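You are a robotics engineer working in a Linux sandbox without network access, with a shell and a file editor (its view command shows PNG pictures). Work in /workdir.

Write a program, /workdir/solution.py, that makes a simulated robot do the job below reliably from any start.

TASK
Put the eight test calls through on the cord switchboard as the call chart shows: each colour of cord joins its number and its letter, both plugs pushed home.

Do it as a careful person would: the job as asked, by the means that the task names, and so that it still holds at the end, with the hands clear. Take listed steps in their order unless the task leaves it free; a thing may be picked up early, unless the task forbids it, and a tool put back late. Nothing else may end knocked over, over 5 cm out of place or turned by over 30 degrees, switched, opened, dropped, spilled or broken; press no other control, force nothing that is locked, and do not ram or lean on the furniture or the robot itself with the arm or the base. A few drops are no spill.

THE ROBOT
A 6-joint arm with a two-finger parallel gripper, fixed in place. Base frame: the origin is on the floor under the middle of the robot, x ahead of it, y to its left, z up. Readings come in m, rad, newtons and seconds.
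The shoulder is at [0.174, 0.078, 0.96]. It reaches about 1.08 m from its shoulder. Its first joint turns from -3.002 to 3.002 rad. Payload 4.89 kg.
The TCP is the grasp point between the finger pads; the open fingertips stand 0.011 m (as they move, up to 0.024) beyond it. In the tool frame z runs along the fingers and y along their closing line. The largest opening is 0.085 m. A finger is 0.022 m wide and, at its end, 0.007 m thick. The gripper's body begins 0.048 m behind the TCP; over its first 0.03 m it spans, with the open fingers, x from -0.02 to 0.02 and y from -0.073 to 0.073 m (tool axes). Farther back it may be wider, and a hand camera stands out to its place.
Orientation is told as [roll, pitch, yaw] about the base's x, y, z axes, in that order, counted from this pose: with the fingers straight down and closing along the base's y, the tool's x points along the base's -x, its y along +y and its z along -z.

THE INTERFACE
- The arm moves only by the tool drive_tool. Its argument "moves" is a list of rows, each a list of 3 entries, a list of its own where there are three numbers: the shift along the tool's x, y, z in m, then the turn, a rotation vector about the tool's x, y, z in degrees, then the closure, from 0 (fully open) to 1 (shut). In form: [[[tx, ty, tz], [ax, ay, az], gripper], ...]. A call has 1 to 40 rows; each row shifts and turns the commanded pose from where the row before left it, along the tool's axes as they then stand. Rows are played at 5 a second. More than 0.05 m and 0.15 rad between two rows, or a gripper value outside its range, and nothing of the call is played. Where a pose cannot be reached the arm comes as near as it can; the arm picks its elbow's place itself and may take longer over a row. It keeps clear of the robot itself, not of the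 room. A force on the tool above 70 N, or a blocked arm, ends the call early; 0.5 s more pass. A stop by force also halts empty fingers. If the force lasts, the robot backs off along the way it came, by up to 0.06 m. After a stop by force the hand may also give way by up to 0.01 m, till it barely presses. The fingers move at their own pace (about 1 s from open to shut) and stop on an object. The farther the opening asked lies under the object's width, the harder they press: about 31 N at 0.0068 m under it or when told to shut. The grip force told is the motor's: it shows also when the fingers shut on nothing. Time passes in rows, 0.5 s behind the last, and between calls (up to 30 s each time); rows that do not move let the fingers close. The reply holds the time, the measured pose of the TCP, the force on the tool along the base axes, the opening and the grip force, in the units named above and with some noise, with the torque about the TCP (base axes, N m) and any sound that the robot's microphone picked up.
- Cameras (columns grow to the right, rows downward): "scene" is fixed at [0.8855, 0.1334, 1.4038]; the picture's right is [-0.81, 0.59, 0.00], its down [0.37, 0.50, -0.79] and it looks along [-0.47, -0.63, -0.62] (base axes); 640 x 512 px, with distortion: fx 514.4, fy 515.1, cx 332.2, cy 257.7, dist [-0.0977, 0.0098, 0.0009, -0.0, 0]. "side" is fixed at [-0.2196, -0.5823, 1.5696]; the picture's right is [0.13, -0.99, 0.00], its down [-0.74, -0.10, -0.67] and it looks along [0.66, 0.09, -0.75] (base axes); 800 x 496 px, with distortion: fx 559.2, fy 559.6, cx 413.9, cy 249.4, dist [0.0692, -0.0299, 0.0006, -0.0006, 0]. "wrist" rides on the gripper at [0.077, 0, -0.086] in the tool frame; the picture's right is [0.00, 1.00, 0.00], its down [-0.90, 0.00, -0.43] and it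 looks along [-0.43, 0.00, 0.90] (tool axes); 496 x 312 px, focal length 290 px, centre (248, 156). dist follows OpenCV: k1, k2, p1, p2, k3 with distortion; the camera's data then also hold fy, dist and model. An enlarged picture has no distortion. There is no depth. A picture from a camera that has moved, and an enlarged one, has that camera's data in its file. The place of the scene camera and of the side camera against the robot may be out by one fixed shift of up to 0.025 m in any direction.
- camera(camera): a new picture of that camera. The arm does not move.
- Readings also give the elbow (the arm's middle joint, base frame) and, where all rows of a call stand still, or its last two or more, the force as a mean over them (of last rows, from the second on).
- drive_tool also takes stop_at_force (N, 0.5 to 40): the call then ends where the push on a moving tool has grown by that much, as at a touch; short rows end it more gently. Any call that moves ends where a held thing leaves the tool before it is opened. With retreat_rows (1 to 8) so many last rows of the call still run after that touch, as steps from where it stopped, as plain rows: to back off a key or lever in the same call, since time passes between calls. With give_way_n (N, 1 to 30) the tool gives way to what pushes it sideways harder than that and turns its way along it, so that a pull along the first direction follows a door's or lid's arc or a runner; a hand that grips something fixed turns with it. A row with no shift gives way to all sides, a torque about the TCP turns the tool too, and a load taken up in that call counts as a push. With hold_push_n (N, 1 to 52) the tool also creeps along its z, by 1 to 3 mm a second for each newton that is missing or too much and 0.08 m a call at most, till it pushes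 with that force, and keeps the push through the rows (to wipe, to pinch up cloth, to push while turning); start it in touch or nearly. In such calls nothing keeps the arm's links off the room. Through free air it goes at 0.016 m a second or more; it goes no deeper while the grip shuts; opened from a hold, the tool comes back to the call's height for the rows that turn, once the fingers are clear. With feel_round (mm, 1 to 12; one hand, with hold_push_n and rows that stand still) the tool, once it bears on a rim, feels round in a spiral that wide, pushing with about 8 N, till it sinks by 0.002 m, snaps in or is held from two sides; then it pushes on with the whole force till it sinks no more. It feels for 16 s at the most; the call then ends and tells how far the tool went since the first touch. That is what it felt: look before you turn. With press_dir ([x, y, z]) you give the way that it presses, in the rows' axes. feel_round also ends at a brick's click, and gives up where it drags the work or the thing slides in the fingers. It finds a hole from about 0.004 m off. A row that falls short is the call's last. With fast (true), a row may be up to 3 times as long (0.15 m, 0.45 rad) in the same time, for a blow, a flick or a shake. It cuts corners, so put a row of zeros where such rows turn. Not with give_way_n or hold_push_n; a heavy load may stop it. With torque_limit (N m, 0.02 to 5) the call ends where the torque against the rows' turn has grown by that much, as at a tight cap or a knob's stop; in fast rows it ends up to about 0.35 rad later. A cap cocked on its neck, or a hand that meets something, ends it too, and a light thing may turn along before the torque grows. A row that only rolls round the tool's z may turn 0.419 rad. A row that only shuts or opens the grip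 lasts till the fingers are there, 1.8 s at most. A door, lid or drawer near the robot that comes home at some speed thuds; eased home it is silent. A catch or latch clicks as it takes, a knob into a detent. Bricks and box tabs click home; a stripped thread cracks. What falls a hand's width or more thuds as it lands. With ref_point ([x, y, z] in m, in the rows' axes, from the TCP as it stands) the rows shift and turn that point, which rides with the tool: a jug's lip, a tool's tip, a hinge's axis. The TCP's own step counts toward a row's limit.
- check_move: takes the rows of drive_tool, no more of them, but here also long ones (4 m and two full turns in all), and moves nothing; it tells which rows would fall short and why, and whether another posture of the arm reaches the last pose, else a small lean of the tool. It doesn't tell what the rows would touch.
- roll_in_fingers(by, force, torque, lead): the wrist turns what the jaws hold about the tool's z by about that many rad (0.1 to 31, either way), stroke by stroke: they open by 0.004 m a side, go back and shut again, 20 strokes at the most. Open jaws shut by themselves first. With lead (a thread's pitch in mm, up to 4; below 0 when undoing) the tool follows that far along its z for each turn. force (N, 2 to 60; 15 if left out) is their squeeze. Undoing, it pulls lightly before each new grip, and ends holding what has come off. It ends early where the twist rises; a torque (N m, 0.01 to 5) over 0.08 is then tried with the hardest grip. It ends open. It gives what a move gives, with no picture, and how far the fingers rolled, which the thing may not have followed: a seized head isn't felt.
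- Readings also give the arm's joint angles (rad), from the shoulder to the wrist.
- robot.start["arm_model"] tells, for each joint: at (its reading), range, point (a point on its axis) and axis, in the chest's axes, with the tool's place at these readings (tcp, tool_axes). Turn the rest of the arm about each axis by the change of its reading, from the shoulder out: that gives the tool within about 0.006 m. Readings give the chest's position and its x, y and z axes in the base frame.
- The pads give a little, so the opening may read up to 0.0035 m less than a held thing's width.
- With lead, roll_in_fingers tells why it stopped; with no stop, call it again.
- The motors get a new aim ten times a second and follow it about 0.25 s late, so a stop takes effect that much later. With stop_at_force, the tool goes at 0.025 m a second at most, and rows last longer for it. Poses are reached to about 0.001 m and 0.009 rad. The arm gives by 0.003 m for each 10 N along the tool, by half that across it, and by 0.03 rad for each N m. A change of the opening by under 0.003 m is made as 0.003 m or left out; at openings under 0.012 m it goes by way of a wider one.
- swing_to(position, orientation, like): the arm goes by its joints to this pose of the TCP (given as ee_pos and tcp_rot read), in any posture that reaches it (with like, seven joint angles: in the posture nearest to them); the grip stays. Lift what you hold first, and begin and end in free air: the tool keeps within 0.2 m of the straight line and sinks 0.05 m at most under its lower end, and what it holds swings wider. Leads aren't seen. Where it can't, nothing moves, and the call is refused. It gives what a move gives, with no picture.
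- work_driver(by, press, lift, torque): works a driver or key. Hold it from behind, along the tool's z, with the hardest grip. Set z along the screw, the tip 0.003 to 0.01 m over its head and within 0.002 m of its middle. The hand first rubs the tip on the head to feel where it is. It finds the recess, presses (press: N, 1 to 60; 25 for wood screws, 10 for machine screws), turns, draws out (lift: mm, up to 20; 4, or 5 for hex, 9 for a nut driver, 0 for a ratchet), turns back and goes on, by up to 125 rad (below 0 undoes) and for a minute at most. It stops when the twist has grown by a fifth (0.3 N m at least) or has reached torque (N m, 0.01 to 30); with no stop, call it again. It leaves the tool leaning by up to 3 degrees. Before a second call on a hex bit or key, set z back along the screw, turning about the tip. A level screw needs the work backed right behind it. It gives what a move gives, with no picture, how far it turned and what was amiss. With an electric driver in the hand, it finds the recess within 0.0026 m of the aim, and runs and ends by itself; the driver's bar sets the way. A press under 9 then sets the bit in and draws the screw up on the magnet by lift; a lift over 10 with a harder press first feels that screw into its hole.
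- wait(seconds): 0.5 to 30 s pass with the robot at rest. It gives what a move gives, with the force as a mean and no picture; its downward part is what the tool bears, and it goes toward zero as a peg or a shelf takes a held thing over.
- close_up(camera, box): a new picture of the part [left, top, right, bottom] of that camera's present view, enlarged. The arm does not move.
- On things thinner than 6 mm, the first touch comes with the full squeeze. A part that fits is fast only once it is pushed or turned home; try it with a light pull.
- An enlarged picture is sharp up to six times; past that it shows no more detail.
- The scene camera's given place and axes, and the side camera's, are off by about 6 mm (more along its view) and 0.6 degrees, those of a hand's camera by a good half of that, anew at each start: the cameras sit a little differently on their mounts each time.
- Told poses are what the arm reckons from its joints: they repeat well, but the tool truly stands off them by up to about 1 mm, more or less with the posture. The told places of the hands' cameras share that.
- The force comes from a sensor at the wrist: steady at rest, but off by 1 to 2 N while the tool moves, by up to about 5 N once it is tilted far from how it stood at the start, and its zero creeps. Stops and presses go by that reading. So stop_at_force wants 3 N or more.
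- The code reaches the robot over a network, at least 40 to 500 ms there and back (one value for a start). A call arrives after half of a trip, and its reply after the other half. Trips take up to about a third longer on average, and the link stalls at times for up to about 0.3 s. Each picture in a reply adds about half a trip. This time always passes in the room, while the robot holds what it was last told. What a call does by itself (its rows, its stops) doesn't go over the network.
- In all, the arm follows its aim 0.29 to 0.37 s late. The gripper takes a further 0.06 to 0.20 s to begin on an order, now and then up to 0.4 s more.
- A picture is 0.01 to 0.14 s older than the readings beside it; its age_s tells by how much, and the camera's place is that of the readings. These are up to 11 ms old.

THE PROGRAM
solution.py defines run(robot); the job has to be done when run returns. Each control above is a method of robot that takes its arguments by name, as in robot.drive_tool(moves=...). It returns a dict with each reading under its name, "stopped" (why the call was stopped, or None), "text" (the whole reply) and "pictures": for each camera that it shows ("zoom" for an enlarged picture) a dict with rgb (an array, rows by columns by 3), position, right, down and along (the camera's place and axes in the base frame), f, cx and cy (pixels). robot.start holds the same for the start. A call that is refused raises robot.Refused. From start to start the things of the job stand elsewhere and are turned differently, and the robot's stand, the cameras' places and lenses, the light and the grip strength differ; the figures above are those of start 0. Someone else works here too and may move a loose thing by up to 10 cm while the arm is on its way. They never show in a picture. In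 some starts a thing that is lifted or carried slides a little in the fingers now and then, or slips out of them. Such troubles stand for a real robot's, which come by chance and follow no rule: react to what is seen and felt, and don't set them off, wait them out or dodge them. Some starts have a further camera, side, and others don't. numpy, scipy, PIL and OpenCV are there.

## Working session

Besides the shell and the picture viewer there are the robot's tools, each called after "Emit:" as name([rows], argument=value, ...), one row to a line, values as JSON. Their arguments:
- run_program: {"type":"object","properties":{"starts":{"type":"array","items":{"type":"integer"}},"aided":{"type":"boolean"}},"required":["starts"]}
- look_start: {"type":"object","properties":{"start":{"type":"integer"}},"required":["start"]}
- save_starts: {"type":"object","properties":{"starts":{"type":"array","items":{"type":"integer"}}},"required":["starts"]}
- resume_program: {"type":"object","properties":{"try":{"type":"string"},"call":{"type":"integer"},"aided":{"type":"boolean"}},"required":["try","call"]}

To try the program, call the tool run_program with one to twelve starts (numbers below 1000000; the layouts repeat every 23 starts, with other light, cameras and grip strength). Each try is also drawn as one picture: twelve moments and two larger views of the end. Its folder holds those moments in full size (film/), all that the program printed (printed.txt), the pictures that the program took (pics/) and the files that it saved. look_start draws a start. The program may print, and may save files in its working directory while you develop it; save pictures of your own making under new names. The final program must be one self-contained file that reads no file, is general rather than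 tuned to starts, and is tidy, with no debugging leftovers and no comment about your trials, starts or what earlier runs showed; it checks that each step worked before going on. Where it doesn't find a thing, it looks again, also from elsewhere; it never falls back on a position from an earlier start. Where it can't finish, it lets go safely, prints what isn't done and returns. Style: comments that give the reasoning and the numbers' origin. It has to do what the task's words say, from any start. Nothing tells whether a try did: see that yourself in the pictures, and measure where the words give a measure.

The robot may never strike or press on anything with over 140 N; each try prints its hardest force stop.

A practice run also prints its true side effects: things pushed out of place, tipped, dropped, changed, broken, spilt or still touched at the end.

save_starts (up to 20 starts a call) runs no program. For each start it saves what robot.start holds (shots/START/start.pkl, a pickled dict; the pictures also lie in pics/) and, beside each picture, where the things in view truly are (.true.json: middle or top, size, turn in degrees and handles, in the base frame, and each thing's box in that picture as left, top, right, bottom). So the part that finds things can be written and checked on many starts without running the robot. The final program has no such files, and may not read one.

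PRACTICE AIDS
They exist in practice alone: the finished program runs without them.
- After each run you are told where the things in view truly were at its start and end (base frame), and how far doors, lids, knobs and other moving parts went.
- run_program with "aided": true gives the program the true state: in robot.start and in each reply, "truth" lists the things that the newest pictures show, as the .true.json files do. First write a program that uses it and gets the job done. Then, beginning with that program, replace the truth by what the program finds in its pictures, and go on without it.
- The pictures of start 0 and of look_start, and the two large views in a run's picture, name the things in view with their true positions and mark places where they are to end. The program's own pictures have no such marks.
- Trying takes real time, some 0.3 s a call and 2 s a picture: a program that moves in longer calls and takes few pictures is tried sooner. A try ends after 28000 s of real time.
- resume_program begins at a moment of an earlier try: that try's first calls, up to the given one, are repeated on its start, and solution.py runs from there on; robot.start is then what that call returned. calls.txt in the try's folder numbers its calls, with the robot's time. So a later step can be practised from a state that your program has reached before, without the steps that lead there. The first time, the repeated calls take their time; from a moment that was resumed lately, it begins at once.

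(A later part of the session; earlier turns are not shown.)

```bash
cd /workdir/dev; cat src/f_room.py src/h_plan.py
```

```text
PAD_CORNER = np.array([-0.011, 0.0, 0.024])
WIDE, NARROW, RELEASED, HELD = 0.030, 0.023, 0.024, 0.0145


def box_points(low, high, step):
    """Points on the faces of a box."""
    lines = [np.linspace(a, b, int(np.ceil(abs(b - a) / step)) + 1) for a, b in zip(low, high)]
    points = np.stack(np.meshgrid(*lines), -1).reshape(-1, 3)
    return points[np.any(np.isclose(points, low) | np.isclose(points, high), axis=1)]


@lru_cache(maxsize=None)
def hand_points(opening):
    """The hand's skin in tool axes, for openings up to about 0.04 m."""
    inner = opening / 2
    knuckle = 0.059 + 0.55 * inner
    finger = np.vstack([box_points((-0.011, inner, -0.014), (0.011, inner + 0.007, 0.0235), 0.0076),
                        box_points((-0.0065, inner + 0.014, -0.014), (0.0065, inner + 0.014, 0.019), 0.007),
                        box_points((-0.014, inner + 0.012, -0.019), (0.014, inner + 0.033, -0.019), 0.014),
                        *[np.linspace((x, inner + 0.033, -0.019), (x, knuckle, -0.066), 6) for x in (-0.014, 0, 0.014)]])
    angles = np.radians(np.arange(0, 360, 30))
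    body = [(0.042 * np.cos(a), 0.042 * np.sin(a), z) for a in angles for z in np.arange(-0.1, -0.25, -0.025)]
    camera = [(x, y, z) for x, z in ((0.064, -0.092), (0.086, -0.083), (0.097, -0.107), (0.075, -0.116), (0.05, -0.1))
              for y in (-0.018, 0, 0.018)]
    return np.vstack([finger, finger * [1, -1, 1], body, camera,
                      box_points((-0.02, -0.045, -0.080), (0.02, 0.045, -0.048), 0.016),
                      box_points((-0.014, -knuckle, -0.080), (0.014, knuckle, -0.080), 0.016),
                      box_points((-0.053, -0.017, -0.122), (-0.032, 0.017, -0.084), 0.019)])


def box_distance(local, half):
    excess = np.abs(local) - half
    return np.linalg.norm(np.maximum(excess, 0), axis=-1) + np.minimum(excess.max(-1), 0)


def plug_distance(points, plug):
    """From each point to a plug. Nothing gets under a plug from above, so points count as no lower than it."""
    points = np.maximum(points, [-np.inf, -np.inf, plug.middle[2]])
    back = np.clip((plug.tip - points) @ plug.axis, 0, PLUG_LENGTH)
    radius = np.where((back > PIN_LENGTH - 0.003) & (back < BARREL_END + 0.003), BARREL_R, PIN_R)
    return np.linalg.norm(points - plug.at(back), axis=-1) - radius


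class Room:
    """What the hand has to keep clear of: table, board, chart and seated plugs."""

    def __init__(self, kinematics, board):
        self.kinematics, self.board = kinematics, board
        self.chart = None
        self.seated = {}
        self.outline = None

    def floor(self, point):
        """The height of what a plug at this place lies on."""
        return self.board.top if np.all(abs(self.board.local(point)[:2]) < BOARD_HALF) else self.board.table

    def distance(self, points):
        """From each point to the nearest thing that stands on the table."""
        half = np.append(BOARD_HALF, BOARD_HEIGHT)
        gap = box_distance(self.board.local(points) + BOARD_HEIGHT * UP, half)
        if self.chart:
            # The chart counts as solid behind its face, where its stand is, and 0.01 m larger all round.
            chart, local = self.chart, points - self.chart.foot
            face = np.cross(chart.right, chart.up)
            gap = np.minimum(gap, np.max([local @ face, abs(local @ chart.right) - CHART_WIDTH / 2,
                                          local[..., 2] - CHART_HEIGHT * chart.up[2]], axis=0) - 0.01)
        if self.seated:
            local = self.board.local(points)[..., None, :] - self.board.local(np.array([*map(self.board.jack, self.seated)]))
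            above = local[..., 2] - (PLUG_LENGTH - PIN_LENGTH)
            aside = np.hypot(local[..., 0], local[..., 1]) - BARREL_R
            gap = np.minimum(gap, np.maximum(above, aside).min(-1))
        return gap

    def inland(self, point):
        """How far inside the table's outline a point lies."""
        return cv2.pointPolygonTest(self.outline, (float(point[0]), float(point[1])), True)

    def clearance(self, pose, opening):
        """The least gap between the robot and the room, or -1 where the arm cannot take the pose."""
        joints = self.kinematics.joints(pose)
        if joints is None:
            return -1
        hand = pose.position + hand_points(opening) @ pose.axes.T
        arm = np.vstack([joints[1:], (joints[0] + joints[1]) / 2])
        links = np.minimum(self.distance(arm), arm[:, 2] - self.board.table).min() - 0.075
        # Only the fingers may come down to the table.
        low = np.min(hand[:, 2] + 0.01 * (hand_points(opening)[:, 2] > 0)) - self.board.table
        return min(self.distance(hand).min(), links, low)

    def way_clear(self, poses, opening, margin=0.004):
        return all(self.clearance(pose, opening) > margin
                   for first, last in zip(poses, poses[1:]) for pose in first.towards(last, 0.02, 0.1))

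    def nudged(self, pose, good):
        """The nearest good pose on the same level, towards the robot, away from its mast or in between."""
        inward = heading(self.kinematics.foot - pose.position)
        for shift in np.arange(0, 0.4, 0.01):
            for side in (0, 0.8, 1.6, 2.4) if shift else (0,):
                other = pose.shifted(shift * level(inward - side))
                if good(other):
                    return other
        return pose

    def in_reach(self, pose):
        return self.nudged(pose, lambda other: self.kinematics.joints(other) is not None)

    def aloft(self, pose, height):
        """A clear pose over this one, with the fingers straight down, at this height or above."""
        raised = Pose(np.append(pose.position[:2], max(pose.position[2], self.board.table + height)), pose.yaw, 0)
        return self.nudged(raised, lambda other: all(self.clearance(other.shifted(shift), WIDE) > 0.005 for shift in around(0, 0.012)))

    def climb(self, pose, height, opening):
        """A clear way from pose up to the given height, or None."""
        top = self.aloft(pose, height)
        for back, rise in ((0, 0.08), (0.08, 0), (0, 0.04), (0.04, 0), (0, 0)):
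            if pose.position[2] + rise <= top.position[2] or not back + rise:
                way = [pose, pose.shifted(rise * UP - back * pose.axes[:, 2]), top]
                if self.way_clear(way, opening, 0.002):
                    return way
        return None


class Hold:
    """How a plug sits in the fingers: its grip point and axis in tool axes, and the hand's lean back over its cord."""

    def __init__(self, grip, axis, lean):
        self.grip, self.axis, self.lean = grip, axis, lean
        self.tip = grip + GRIP * axis


class Grasp:
    """A way to take a plug by its barrel, with the fingers leaning back over its cord by the given angle."""

    def __init__(self, plug, lean, floor, skew=0.0, by_sleeve=False):
        self.plug, self.lean, self.skew, self.by_sleeve = plug, lean, skew, by_sleeve
        if by_sleeve:
            back = BARREL_END + 0.004 + (0.022 * np.cos(lean) if lean >= 0 else 0.006 * np.tan(-lean))
        else:
            back = BARREL_END - 0.002 - 0.006 * np.tan(lean) if lean >= 0 else 0.044
        self.openings = (0.014, 0.009) if by_sleeve else (WIDE, NARROW) if abs(skew) < 0.2 else (WIDE,)
        self.widths = (0.002, 0.009) if by_sleeve else (HELD - 0.001, HELD + 0.001)
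        centre = plug.at(back)
        # A negative lean turns the hand round, so that the camera stays on its upper side.
        tilt = lean - plug.dip
        self.yaw, self.tilt = plug.yaw + skew + np.pi * (lean < 0), -tilt if lean < 0 else tilt
        axes = hand_axes(self.yaw, self.tilt)
        over = np.cos(plug.dip) * UP + np.sin(plug.dip) * level(plug.yaw + skew)
        lowest = min(0, (axes @ (PAD_CORNER * [-2, 0, 0]))[2])
        depth = min(0.0062, (centre[2] + lowest - floor - 0.0013) / max(over[2], 0.1))
        self.position = centre - depth * over - axes @ PAD_CORNER
        # The closing pads turn a skew plug into line with them.
        axis = pin_direction(plug.yaw + skew, plug.dip)
        self.hold = Hold(axes.T @ (centre + (back - GRIP) * axis - self.position), axes.T @ axis, lean)


def table_outline(views, board):
    """The convex outline of what has the colour of the table round the board."""
    grid = plane_grid(board.centre - BOARD_HEIGHT * UP, board.axes[:, 0], board.axes[:, 1], (0.7, 0.5), 0.005)
    gap = box_distance(board.local(grid)[..., :2], BOARD_HALF)
    seen = [(view.sample(pixels, tones(view))[..., 1:], view.inside(pixels, 2))
            for view in views for pixels in [view.pixels(grid)]]
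    table = np.median(np.concatenate([hue[inside & (gap > 0.05) & (gap < 0.15) & (board.local(grid)[..., 1] < 0.07)]
                                      for hue, inside in seen]), axis=0)
    like = np.any([inside & (np.linalg.norm((hue - table) * [1, 0.6], axis=-1) < 0.1) for hue, inside in seen], axis=0)
    like = cv2.morphologyEx(np.uint8(like), cv2.MORPH_OPEN, np.ones((3, 3))) | (gap < 0.03)
    _, parts = cv2.connectedComponents(cv2.morphologyEx(np.uint8(like), cv2.MORPH_CLOSE, np.ones((5, 5))))
    return cv2.convexHull(np.float32(grid[parts == parts[tuple(np.array(parts.shape) // 2)]][:, :2]))


# ---------------------------------------------------------------- planning

LEANS = np.radians((14, 20, 28, 35, 45, 50, 55, 60))
BEST_LEAN = np.radians(48)   # halfway: as much room for the hand at the table as at the jack
# A cord whose first plug is seated leaves the other's tip about this far from that jack, at least and at most.
NEAR_REACH, FAR_REACH = 0.20, 0.25


class Planner(Lookout):
    """Chooses grasps, the hand's heading at a jack, and places to lay plugs down."""

    def __init__(self, robot):
        super().__init__(robot)
        self.failures = Counter()   # for each colour, the steps that seated nothing
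        self.random = np.random.default_rng(0)

    def grasp_pose(self, grasp):
        return self.arm.pose_at(grasp.position, grasp.yaw, grasp.tilt)

    @staticmethod
    def before(pose):
        """Where the hand waits over a grasp, clear of the plug and with all of it in view."""
        return pose.shifted(0.025 * UP - 0.015 * pose.axes[:, 2])

    def upright(self, hold, tip, yaw):
        """The pose that has the held plug upright, with its tip at this place."""
        tilt = hold.lean - np.pi / 2
        return self.arm.pose_at(tip - hand_axes(yaw, tilt) @ hold.tip, yaw, tilt)

    def usual_hold(self, lean):
        return Grasp(Plug([0, 0, BARREL_R, 0, 0]), lean, 0).hold

    def fits_at(self, hold, jack, yaw):
        """Whether the hand can come down to the jack, push the plug home, let go and back off."""
        home = self.upright(hold, self.board.jack(jack) - PIN_LENGTH * UP, yaw)
        # While the plug slides in the fingers, the hand goes on for up to 0.01 m.
        return (self.room.kinematics.joints(home.shifted(-0.01 * UP)) is not None
                and all(self.room.clearance(home.shifted(-back * home.axes[:, 2]), RELEASED) > 0.003 for back in (0, 0.03, 0.06))
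                and self.room.climb(home.shifted(0.05 * UP), CRUISE, HELD) is not None)

    def seat_yaw(self, hold, jack):
        """The heading for the hand at a jack that is nearest to the board's front, or None."""
        yaws = self.front + np.radians((0, 15, -15, 30, -30, 45, -45, 60, -60, 80, -80))
        return next((yaw for yaw in yaws if self.fits_at(hold, jack, yaw)), None)

    def lean_costs(self, jack):
        """The leans with which a plug can now go into this jack, each with how awkward that is."""
        yaws = {lean: self.seat_yaw(self.usual_hold(lean), jack) for lean in LEANS}
        return {lean: 6 * abs(lean - BEST_LEAN) + 3 * abs(yaw - self.front) for lean, yaw in yaws.items() if yaw is not None}

    def workable(self, grasp, opening):
        """Whether the hand gets to this grasp without touching the room or another plug."""
        pose = self.grasp_pose(grasp)
        if self.room.clearance(pose, opening) < 0.003:
            return False
        hand = pose.position + hand_points(opening) @ pose.axes.T
        others = [other for other in self.loose if other is not grasp.plug and np.linalg.norm(other.middle - grasp.plug.middle) < 0.15]
        return (all(plug_distance(hand, other).min() > 0.001 for other in others)
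                and self.room.way_clear([self.before(pose), pose], opening, 0.002)
                and self.room.climb(self.before(pose), CRUISE, opening) is not None)

    def grasps(self, plugs, lean_costs, skews, by_sleeve=False):
        """Workable (grasp, opening), the best first. Failures shuffle the order, so that none is repeated for ever."""
        shuffle = 1.5 * self.failures[plugs[0].colour]
        options = [(cost + abs(skew) / 5 + 0.3 * rank + narrow + shuffle * self.random.random(), lean, skew, rank, narrow)
                   for lean, cost in lean_costs.items() for skew in skews for rank in range(len(plugs)) for narrow in (0, 1)]
        for _, lean, skew, rank, narrow in sorted(options):
            floor = self.room.floor(plugs[rank].middle)
            grasp = Grasp(plugs[rank], lean, floor + 0.002 * (floor > self.board.table), np.radians(skew), by_sleeve)
            if narrow < len(grasp.openings) and self.workable(grasp, grasp.openings[narrow]):
                yield grasp, grasp.openings[narrow]

    def direct_grasp(self, plugs, jack):
        """A (grasp, opening) from which one of the plugs can go straight into the jack, or None."""
        return next((choice for choice in self.grasps(plugs, self.lean_costs(jack), (0, 8, -8, 15, -15))
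                     if self.seat_yaw(choice[0].hold, jack) is not None), None)

    def any_grasp(self, plugs):
        """A (grasp, opening) that is good enough to move one of the plugs, or None."""
        leans = {np.radians(lean): abs(abs(lean) - 20) / 15 for lean in (20, -20, 35, -35, 8, -8, 50, -50)}
        return next(chain(self.grasps(plugs, leans, (0, 12, -12, 25, -25)),
                          self.grasps(plugs, leans, (0, 12, -12, 25, -25), by_sleeve=True),
                          self.grasps(plugs, leans, (35, -35))), None)

    @staticmethod
    def elbow_room(plug, others):
        """The least gap between a lying plug and other loose plugs with the first stretch of their cords."""
        line = plug.at(np.linspace(0, 0.09, 7))
        return min([np.linalg.norm(line[:, None] - other.at(np.linspace(0, 0.24, 17)), axis=-1).min() for other in others], default=1)

    def handiness(self, plug, costs):
        """From 0 to 1: how surely a plug laid here, which may roll and turn a little, can be taken to a jack with these leans."""
        astray = [Plug(plug.pose + [*(0.02 * level(plug.yaw + way * np.pi / 2)), turned, 0])
                  for way, turned in enumerate((0, 0.15, 0, -0.15))]
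        return np.mean([next((1 - 0.05 * costs[lean] for lean in sorted(costs, key=costs.get)
                              if self.room.clearance(self.grasp_pose(Grasp(other, lean, self.board.table)), WIDE) > 0.003), 0)
                        for other in astray])

    def landing(self, colour, first, second):
        """(merit, plug): where a cord's far plug is best laid down, if the jack first is served before second."""
        self.room.seated[first] = colour
        costs = self.lean_costs(second)
        options, others = [], [plug for plug in self.loose if plug.colour != colour]
        for yaw in self.board.yaw + np.radians(np.arange(0, 360, 5)):
            places = [self.board.jack(first) - (BOARD_HEIGHT - BARREL_R) * UP + (reach - BARREL_MIDDLE) * level(yaw)
                      for reach in (NEAR_REACH, FAR_REACH)]
            near, far = (Plug([*place, yaw, 0], colour) for place in places)
            # The dangling plug swings by a few cm, and nothing could be done about one that left the table.
            merit = (np.clip(self.room.inland(far.tip) / 0.12, 0, 1) * np.clip(self.room.distance(np.array(places)).min() / 0.07, 0, 1)
                     * min(0.5 + min(self.elbow_room(plug, others) for plug in (near, far)) / 0.08, 1))
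            if merit > 0.05:
                merit *= 0.3 + 0.35 * (self.handiness(near, costs) + self.handiness(far, costs))
            options.append((merit + 0.05 * min(self.room.inland(far.tip), 0.2), far))
        del self.room.seated[first]
        return max(options, key=lambda option: option[0])

    def parking(self, grasp, jack):
        """The pose in which to lay down a plug that is held this way, so that it can then be taken to the jack."""
        plug, costs = grasp.plug, self.lean_costs(jack)
        others = [other for other in self.loose if other is not plug]
        tethers = [self.board.jack(name) for name in self.calls[plug.colour] if name in self.room.seated]
        options = []
        for x, y in product(np.arange(-0.46, 0.47, 0.02), np.arange(-0.24, 0.13, 0.02)):
            place = self.on_table(x, y)
            shift = place - plug.middle
            if np.linalg.norm(shift) > 0.025 and self.room.inland(place) > 0.07 and self.room.distance(place) > 0.035:
                # Pushed backwards, a cord would curl up round its plug.
                cost = np.linalg.norm(shift) + 0.5 * max(0, -shift @ plug.axis) + 0.02 * self.failures[plug.colour] * self.random.random()
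                options += [(cost + 0.07 * abs(swing), *place, plug.yaw + swing) for swing in 0.35 * np.arange(-4, 5)]
        best, best_pose = np.inf, None
        for cost, *place in sorted(options):
            if cost > best:
                break
            moved = Plug([*place, 0])
            cords = [(moved.at(PLUG_LENGTH) - hole) * [1, 1, 0] for hole in tethers]
            if self.room.distance(moved.at(np.array([0, 0.09]))).min() < 0.025 or any(np.linalg.norm(cord) > FAR_REACH - 0.04 for cord in cords):
                continue
            # A seated cord is springy and would turn the plug back into line with itself.
            cost += sum(0.1 * abs(wrap(heading(cord) - moved.yaw)) for cord in cords) + 5 * max(0, 0.045 - self.elbow_room(moved, others))
            pose = self.grasp_pose(Grasp(moved, grasp.lean, self.board.table, 0, grasp.by_sleeve))
            if cost < best and self.room.clearance(pose, WIDE) > 0.004:
                cost += 0.5 * (1 - self.handiness(moved, costs))
                if cost < best:
                    best, best_pose, laid = cost, pose, moved
        if best_pose is None:
            raise Setback("no free place on the table")
        return best_pose, Plug(laid.pose, plug.colour)

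    def urgency(self, colour):
        """Sorts the cords: begun ones first, then those that lie on top and those on their jack's side of the board.

        Among these the jack nearest the middle comes first: its far plug has the least room and needs the freest board."""
        place = self.board.local(self.board.jack(self.calls[colour][0]))[0]
        sides = [self.board.local(plug.middle)[0] for plug in self.loose if plug.colour == colour]
        return (self.failures[colour] // TURN, len(self.open_jacks(colour)), not sides, colour not in self.free,
                place * sum(sides) < 0, abs(place))
```

```bash
cd /workdir/dev; cat src/g_lookout.py src/b_board.py
```

```text
# ---------------------------------------------------------------- looking round

USUAL_TOP = 0.80   # a board on a table of the usual 0.74 m; only the first, rough search relies on it
CRUISE = 0.32      # over the table; the chart's upper edge is at 0.26
# Six patches round the board, in its axes; one enlarged picture shows each at 1 mm a pixel.
TILES = [(-0.32, 0.105), (-0.32, -0.125), (0, -0.13), (0.32, -0.125), (0.32, 0.105), (0, 0.14)]
TILE_HALF = np.array([0.225, 0.14])


class Lookout:
    """Takes the wrist camera round the table, and keeps what it has seen."""

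    def __init__(self, robot):
        self.arm = Arm(robot)
        self.room = None
        self.calls = {}          # colour: (number, letter)
        self.loose = []          # the plugs that lie about
        self.free = set()        # the colours whose cord has no other across it
        self.blind_surveys = 0
        self.strips = self.chart_face = None

    @property
    def board(self):
        return self.room.board

    @property
    def front(self):
        """The heading from the numbers to the letters, which is towards the robot."""
        return self.board.yaw + np.pi / 2

    def on_table(self, x, y, height=BARREL_R):
        return self.board.centre + self.board.axes @ [x, y, height - BOARD_HEIGHT]

    def rectangle(self, centre, half):
        return centre + np.array([(x * half[0], y * half[1], 0) for x in (-1, 1) for y in (-1, 1)]) @ self.board.axes.T

    def open_jacks(self, colour):
        return [jack for jack in self.calls[colour] if jack not in self.room.seated]

    def follow(self, *poses, step=0.04, **options):
        """Go through these poses on straight lines, which give way where the arm's reach ends."""
        way = [self.arm.pose]
        for pose in poses:
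            way += way[-1].towards(pose, step, 0.12)
        return self.arm.move(*map(self.room.in_reach, way[1:]), **options)

    def travel(self, goal, height=CRUISE):
        """Go up, across at the given height and down to goal."""
        here, opening = self.arm.pose, min(self.arm.opening, WIDE)
        up, down = self.room.climb(here, height, opening), self.room.climb(goal, height, opening)
        if down is None:
            raise Setback("no clear way to a pose")
        way = [*(up or [here, here.shifted(0.04 * UP), self.room.aloft(here, height)]), *down[::-1]]
        lowest = min(here.position[2], goal.position[2]) - self.board.table
        if lowest > height - 0.08 and self.room.way_clear([here, goal], opening):
            way = [here, goal]
        if not self.follow(*way[1:]):
            raise Setback("the arm was stopped on its way")

    def view_from(self, point, distance, sight, swings=range(-90, 91, 15)):
        """Go where the wrist camera sees point as nearly along sight as the arm's reach allows."""
        options = []
        for swing in np.radians(swings):
            for tilt in np.radians(np.arange(-48, 50, 6)):
                miss = np.arccos(np.clip(hand_axes(self.front + swing, tilt - SIGHT_LEAN)[:, 2] @ unit(sight), -1, 1))
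                options.append((miss + 0.1 * abs(swing), self.front + swing, tilt))
        for _, yaw, tilt in sorted(options):
            pose = self.arm.looking_at(point, distance, yaw, tilt)
            if self.room.clearance(pose, WIDE) > 0.02 and self.room.climb(pose, CRUISE, WIDE):
                return self.travel(pose)
        raise Setback("no place to look from")

    def overview(self):
        """A picture of the whole board, with the foot of the chart between the fingers."""
        self.arm.opening = FULL_OPENING
        self.travel(self.room.in_reach(self.arm.looking_at(self.board.centre, 0.36, self.front, 0)))
        return self.arm.look()

    def sight_board(self):
        """Find the board roughly in any camera's picture, swinging the arm aside if it does not show."""
        arm, foot = self.arm, self.arm.kinematics.foot
        for swing in (0, 0.5, -0.8):
            if swing:
                here = arm.pose
                position = foot + turn(swing * UP) @ (here.position - foot)
                arm.move(arm.pose_at([*position[:2], USUAL_TOP + CRUISE], here.yaw + swing, 0))
            found = [find_board(arm.look(camera), USUAL_TOP, foot + [0.25, -0.3, 0], 0.9) for camera in arm.robot.start["pictures"]]
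            rings, board = max(found, key=lambda pair: pair[0])
            self.log("sight", [round(f[0], 1) for f in found])
            if rings > 9:
                self.room = Room(arm.kinematics, board)
                return
        raise Setback("the switchboard is nowhere in sight")

    def measure_board(self):
        """Fit the board's pose and the camera's mounting to the rings as seen from six sides."""
        arm = self.arm
        views = [self.overview()]
        rings, board = find_board(views[0], self.board.top, self.board.centre, 0.3)
        if rings < 11:
            raise Setback("the switchboard is not where it seemed to be")
        self.room.board = board
        # The chart is placed roughly first, so that the low views keep clear of it.
        self.travel(arm.looking_at(self.on_table(0, -0.33, 0.18), 0.5, self.front, np.radians(-40)))
        self.room.chart = find_chart(arm.look(), self.board)[1]
        for shift, distance, yaw, tilt in ((0.07, 0.25, 70, 35), (0.11, 0.22, 0, 12), (0, 0.2, 0, -30),
                                           (-0.11, 0.22, 0, 12), (-0.07, 0.25, -70, 35)):
            point = self.board.centre + shift * self.board.axes[:, 0]
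            for further in (1, 1.3):
                pose = arm.looking_at(point, further * distance, self.front + np.radians(yaw), np.radians(tilt))
                if self.room.clearance(pose, WIDE) > 0.03 and self.room.climb(pose, 0.15, WIDE):
                    self.travel(pose, 0.15)
                    views.append(arm.look())
                    break
        for search in (0.012, 0.003):
            rings = [see_rings(view.remount(arm.mount), self.board, search) for view in views]
            self.room.board, mount, error = fit_board(rings, self.board)
            arm.mount = mount if error < 0.0006 else arm.mount
        self.log("board", self.board.pose.round(4).tolist(), arm.mount * 1000, "err %.2f" % (error * 1000), [len(r[1]) for r in rings])
        # A good fit leaves 0.2 mm, and the jacks forgive 2.5 mm.
        if error > 0.0006 or sum(len(index) >= 6 for _, index, _ in rings) < 3:
            raise Setback("the rings do not fit one board")

    def face_chart(self, distance):
        """Place the chart by a picture from its front, and return that picture."""
        for _ in range(2):
            chart = self.room.chart
            self.view_from(chart.at(np.array([0, 0.17])), distance, np.cross(chart.up, chart.right))
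            view = self.arm.zoom(chart.at(np.array([[-0.23, -0.02], [0.23, -0.02], [-0.23, 0.28], [0.23, 0.28]])))
            score, self.room.chart = find_chart(view, self.board)
            self.log("chart %.2f" % score)
            if score > 0.4:
                return view
            self.room.chart = find_chart(self.arm.look(), self.board)[1]
        return view

    def read_calls(self):
        for distance in (0.5, 0.42, 0.58):
            self.view_from(self.board.centre, distance - 0.08, -UP, [0])
            labels = [self.arm.zoom(self.rectangle(self.board.centre + side * 0.08 * self.board.axes[:, 0], (0.09, 0.075)))
                      for side in (-1, 1)]
            calls, weakest = read_chart(self.face_chart(distance), self.room.chart, self.board, labels)
            self.log("weakest %.2f" % weakest, " ".join(k[:3] + v[0] + v[1] for k, v in calls.items()))
            if len(calls) == 8 and weakest > 0.7:
                self.calls = calls
                return
        raise Setback("the chart could not be read")

    def check_furniture(self):
        """Board and chart stand loose. See whether they have moved since the last look, and follow them."""
        view = self.overview()
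        if self.strips is None:
            self.strips = label_strips(view, self.board)
        board, match = follow_board(view, self.board, self.strips)
        shift = np.linalg.norm(board.jacks - self.board.jacks, axis=1).max()
        # The middle of the picture's lowest quarter shows the chart and little else.
        width, height = view.size
        face = cv2.GaussianBlur(view.rgb.mean(-1), (0, 0), 3)[3 * height // 4:, 3 * width // 8:5 * width // 8]
        same = 1 if self.chart_face is None else np.corrcoef(face.ravel(), self.chart_face.ravel())[0, 1]
        self.log("furniture %.2f %.1f chart %.2f" % (match, shift * 1000, same))
        self.chart_face = face
        if match > 0.6 and shift > 0.001:
            self.room.board = board
        if same < 0.6:
            self.face_chart(0.5)

    def plugs_in(self, view, centre, half):
        """The plugs on the level of centre that a picture shows, without look-alikes on the board or the chart."""
        def in_the_open(plug):
            ray = plug.middle + np.outer(np.arange(0, 0.3, 0.01), unit(view.position - plug.middle))
            return self.room.distance(ray).min() > 0 and abs(centre[2] - self.room.floor(plug.middle)) < 0.03
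        return [plug for plug in spot_plugs(view, centre, half) if plug.score > 0.3 and in_the_open(plug)]

    def note(self, plugs):
        """Keep the first of these plugs, as many of each colour as are not seated."""
        self.loose = [plug for colour in self.calls
                      for plug in [p for p in plugs if p.colour == colour][:len(self.open_jacks(colour))]]

    def survey(self):
        """Look for the loose plugs: where they were last seen, then if need be all over the table and on the board."""
        cords = [self.board.local(plug.at(np.array([0.05, 0.15, 0.25])))[:, :2] for plug in self.loose]
        likely = {int(np.argmin(np.max(abs(spot - TILES) / TILE_HALF, axis=1))) for cord in cords for spot in cord}
        tiles = [self.on_table(*tile) for tile in TILES]
        batches = [[tiles[k] for k in sorted(likely)], [tile for k, tile in enumerate(tiles) if k not in likely],
                   [self.board.centre + BARREL_R * UP, self.on_table(0.55, 0), self.on_table(-0.55, 0)]]
        # After a survey that missed a plug the next one looks aslant, past whatever hid it.
        sight = (0, 0.45, -0.45)[self.blind_surveys % 3] * self.board.axes[:, 1] - UP
        views, wide, plugs = [], [], []
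        self.arm.opening = FULL_OPENING
        for batch, doubt in zip(batches, (0.42, 0.35, 0)):
            for centre in batch:
                self.view_from(centre, 0.46, sight, [0])
                views.append(self.arm.zoom(self.rectangle(centre, TILE_HALF)))
                plugs += self.plugs_in(views[-1], centre, 0.27)
                if self.room.outline is None:
                    wide.append(self.arm.look())
            self.note(distinct(plugs))
            # Look-alikes score up to about 0.4, so a weak find does not end the search.
            if len(self.loose) + len(self.room.seated) == len(JACKS) and all(plug.score > doubt for plug in self.loose):
                break
        self.blind_surveys = self.blind_surveys + 1 if batch is batches[-1] else 0
        if wide:
            self.room.outline = table_outline(wide, self.board)
        self.free = uncovered(views, self.loose, self.board) if self.loose else set()
        self.log("survey", " ".join("%s%.2f" % (p.colour[:3], p.score) for p in self.loose), "covered", {p.colour for p in self.loose} - self.free)

    def locate(self, colour, near, half=0.1):
        """The plugs of this colour near a place, measured from two directions."""
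        near = np.append(near[:2], self.room.floor(near) + BARREL_R)
        toward = unit((near - self.arm.kinematics.foot) * [1, 1, 0])
        outward = unit((near - self.board.centre) * [1, 1, 0])
        views = []
        for sight in (0.7 * toward - 0.3 * outward - UP, -UP):
            self.view_from(near, 0.40, sight)
            views.append(self.arm.zoom(around(near, half)))
        side, top = views
        found = self.plugs_in(top, near, 1.7 * half)
        for index, plug in enumerate(found):
            if plug.colour == colour:
                raised = raise_plug(plug, top, side)
                self.log("  raise", "%.2f %.2f" % (plug.quality, raised.quality), "z %.1f dip %.1f" % ((raised.middle[2] - near[2]) * 1000, np.degrees(raised.dip)))
                if raised.quality > 0.7 * plug.quality:
                    found[index] = rested(raised, near[2] - BARREL_R)
        unseen = [plug for plug in self.loose
                  if plug.colour != colour and not top.inside(top.pixels(plug.at(np.array([0, PLUG_LENGTH]))), 5).all()]
        self.note(distinct(found + unseen))
        return [plug for plug in self.loose if plug.colour == colour]

    def not_shown_home(self, jacks):
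        """Those of these jacks whose plug is not seen to be home from any of three sides; cords hide some views."""
        doubtful = set(jacks)
        self.arm.opening = FULL_OPENING
        for aside in (0.3, -0.3, 0):
            for half in (JACKS[:4] + JACKS[8:12], JACKS[4:8] + JACKS[12:]):
                if doubtful & set(half):
                    centre = np.mean([*map(self.board.jack, half)], axis=0) + 0.005 * UP
                    self.view_from(centre, 0.3, self.board.axes @ [aside, -1, -1], [0, 15, -15])
                    view = self.arm.zoom(self.rectangle(centre, (0.078, 0.058)))
                    doubtful -= {jack for jack in half if jack in doubtful and shows_home(view, self.board.jack(jack), self.room.seated[jack])}
        self.log("doubtful", sorted(doubtful), "of", len(jacks))
        return sorted(doubtful)


# ---------------------------------------------------------------- the switchboard

JACKS = "12345678ABCDEFGH"
PITCH, ROW_GAP, RING_R = 0.040, 0.070, 0.0086   # two rows of eight jacks, each in a brass ring
BOARD_HALF, BOARD_HEIGHT = np.array([0.171, 0.073]), 0.060
LABEL_SHIFT = 0.021                             # from a jack outward to its label

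class Board:
    """The switchboard: x runs from jack 8 to jack 1, y from the numbers to the letters."""

    def __init__(self, x, y, top, yaw):
        self.pose = np.array([x, y, top, yaw], float)
        self.centre, self.top, self.yaw = self.pose[:3], top, yaw
        self.table = top - BOARD_HEIGHT
        self.axes = turn(UP * yaw)
        index = np.arange(16)
        flat = np.column_stack([(3.5 - index % 8) * PITCH, (index // 8 - 0.5) * ROW_GAP, 0 * index])
        self.jacks = self.centre + flat @ self.axes.T

    def jack(self, name):
        return self.jacks[JACKS.index(name)]

    def local(self, points):
        return (points - self.centre) @ self.axes


def brassiness(rgb):
    """How yellow a pixel is, whatever its brightness."""
    return (0.5 * (rgb[..., 0] + rgb[..., 1]) - rgb[..., 2]) / (rgb.mean(-1) + 25)


def find_board(view, top, centre, half):
    step = 0.002
    grid = plane_grid(np.append(centre[:2], top), level(0), level(np.pi / 2), (half, half), step)
    pixels = view.pixels(grid)
    rgb = view.sample(pixels)
    yellow = brassiness(rgb)
    yellow = cv2.GaussianBlur(yellow, (0, 0), 2.5) - cv2.GaussianBlur(yellow, (0, 0), 6)
    peak = (yellow == cv2.dilate(yellow, np.ones((9, 9)))) & (yellow > 0.03) & view.inside(pixels, 3)
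    spots = grid[peak][np.argsort(-yellow[peak])[:150]]
    best = (0, None)
    gaps = np.linalg.norm(spots[:, None] - spots, axis=-1)
    for a, b in zip(*np.nonzero(abs(gaps - 3 * PITCH) < 0.008)):
        yaw = heading(spots[b] - spots[a])
        if (spots[a] @ level(yaw + np.pi / 2)) > 0:
            continue
        model = Board(0, 0, 0, yaw).jacks
        scale = gaps[a, b] / (3 * PITCH)
        for anchor in (3, 4, 5, 6, 7, 11, 12, 13, 14, 15):
            placed = spots[a] + (model - model[anchor]) * scale
            miss = np.linalg.norm(placed[:, None] - spots, axis=-1).min(1)
            score = np.clip(1.5 - miss / 0.004, 0, 1).sum()
            if score > best[0]:
                best = (score, Board(*placed.mean(0), yaw))
    return best


def ring_centre(view, guess, search):
    """The pixel of a jack's middle, from the outer edge of its brass ring, or None."""
    step = 0.00025
    if not view.inside(view.pixels(guess), 2):
        return None
    half = RING_R + 0.003 + search
    grid = plane_grid(guess, level(0), level(np.pi / 2), (half, half), 2 * step)
    radius = np.hypot(*np.mgrid[-21:22, -21:22]) * 2 * step
    ring = ((radius > 0.55 * RING_R) & (radius < RING_R)).astype(np.float32)
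    match = cv2.matchTemplate(brassiness(view.sample(view.pixels(grid))), ring, cv2.TM_CCOEFF_NORMED)
    _, quality, _, (col, row) = cv2.minMaxLoc(match)
    if quality < 0.5:
        return None
    centre = grid[row + 21, col + 21]
    angles = np.linspace(0, 2 * np.pi, 48, endpoint=False)
    spokes = np.column_stack([np.cos(angles), np.sin(angles), 0 * angles])
    radii = RING_R + np.arange(-8, 9) * step
    for _ in range(2):
        pixels = view.pixels(centre + spokes[:, None] * radii[:, None])
        light = view.sample(pixels)[..., :2].mean(-1)
        fall = np.maximum(light[:, :-1] - light[:, 1:], 0) ** 2
        edge = fall @ (radii[:-1] + step / 2) / (fall.sum(1) + 1e-9)
        good = view.inside(pixels).all(1) & (light[:, :6].max(1) > 1.25 * light[:, -6:].min(1) + 5)
        design = np.column_stack([spokes[:, :2], np.ones(len(spokes))])
        for limit in (0.0008, 0.0004, 0.0003):
            if good.sum() < 32:
                return None
            fit = np.linalg.lstsq(design[good], edge[good], rcond=None)[0]
            good &= abs(design @ fit - edge) < limit
        centre = centre + np.append(fit[:2], 0)
    return view.pixels(centre) if abs(fit[2] - RING_R) < 0.001 else None


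def see_rings(view, board, search):
    found = [(k, ring_centre(view, jack, search)) for k, jack in enumerate(board.jacks)]
    found = [(k, pixel) for k, pixel in found if pixel is not None]
    return view, np.array([k for k, _ in found], int), np.array([p for _, p in found]).reshape(-1, 2)


def fit_board(sightings, board):
    """The board's pose and the wrist camera's mounting error that explain the rings best."""
    spread = np.array([0.004] * 3 + [0.006] * 3)   # how far off a hand camera is said to sit

    def misses(guess):
        jacks = Board(*guess[:4]).jacks
        parts = [guess[4:] / spread * 0.3]
        for view, index, pixels in sightings:
            view.remount(guess[4:])
            metres = np.linalg.norm(jacks[index] - view.position, axis=1) / view.focal[0]
            parts.append(((view.pixels(jacks[index]) - pixels) * metres[:, None]).ravel() / 0.0003)
        return np.concatenate(parts)

    fit = least_squares(misses, np.append(board.pose, np.zeros(6)), loss="soft_l1", x_scale=0.001)
    error = 0.0003 * np.sqrt(np.mean(misses(fit.x)[6:] ** 2))
    return Board(*fit.x[:4]), fit.x[4:], error



def label_strips(view, board):
    """The brightness along the two strips of labels, in standard deviations from its mean."""
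    strips = np.vstack([plane_grid(board.centre + side * (ROW_GAP / 2 + LABEL_SHIFT) * board.axes[:, 1],
                                   board.axes[:, 0], board.axes[:, 1], (BOARD_HALF[0], 0.011), 0.001) for side in (-1, 1)])
    light = view.sample(view.pixels(strips), cv2.GaussianBlur(view.rgb.mean(-1), (0, 0), 1))
    return (light - light.mean()) / (light.std() + 1e-6)


def follow_board(view, board, strips):
    """The board where its label strips now lie, and how well they match there (up to 1).

    The strips serve because the rings are hidden once plugs stand in them."""
    def placed(change):
        return Board(*(board.pose + np.insert(change, 2, 0)))

    def refined(change):
        fit = least_squares(lambda x: (label_strips(view, placed(x - 1)) - strips).ravel(), np.add(change, 1),
                            loss="soft_l1", f_scale=0.2, diff_step=3e-4, x_scale=[0.001, 0.001, 0.006], max_nfev=15)
        return np.mean(label_strips(view, placed(fit.x - 1)) * strips), fit.x - 1

    match, change = refined(np.zeros(3))
    if match < 0.75:
        # Search 0.12 m all round, as someone may have moved it by 0.1 m.
        guesses, rows = [], len(strips) // 2
        gap = round((ROW_GAP + 2 * LABEL_SHIFT) / 0.001)
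        for angle in np.radians(np.arange(-30, 31, 1.5)):
            axes = placed([0, 0, angle]).axes
            grid = plane_grid(board.centre, axes[:, 0], axes[:, 1], np.array([BOARD_HALF[0], 0.067]) + 0.12, 0.001)
            light = view.sample(view.pixels(grid)).mean(-1)
            both = (cv2.matchTemplate(light[:-gap], strips[:rows], cv2.TM_CCOEFF_NORMED)
                    + cv2.matchTemplate(light[gap:], strips[rows:], cv2.TM_CCOEFF_NORMED))
            _, score, _, place = cv2.minMaxLoc(both)
            guesses.append((score, [*(axes[:2, :2] @ (0.001 * np.array(place) - 0.12)), angle]))
        match, change = max((match, change), refined(max(guesses)[1]), key=lambda fit: fit[0])
    return placed(change), match
```

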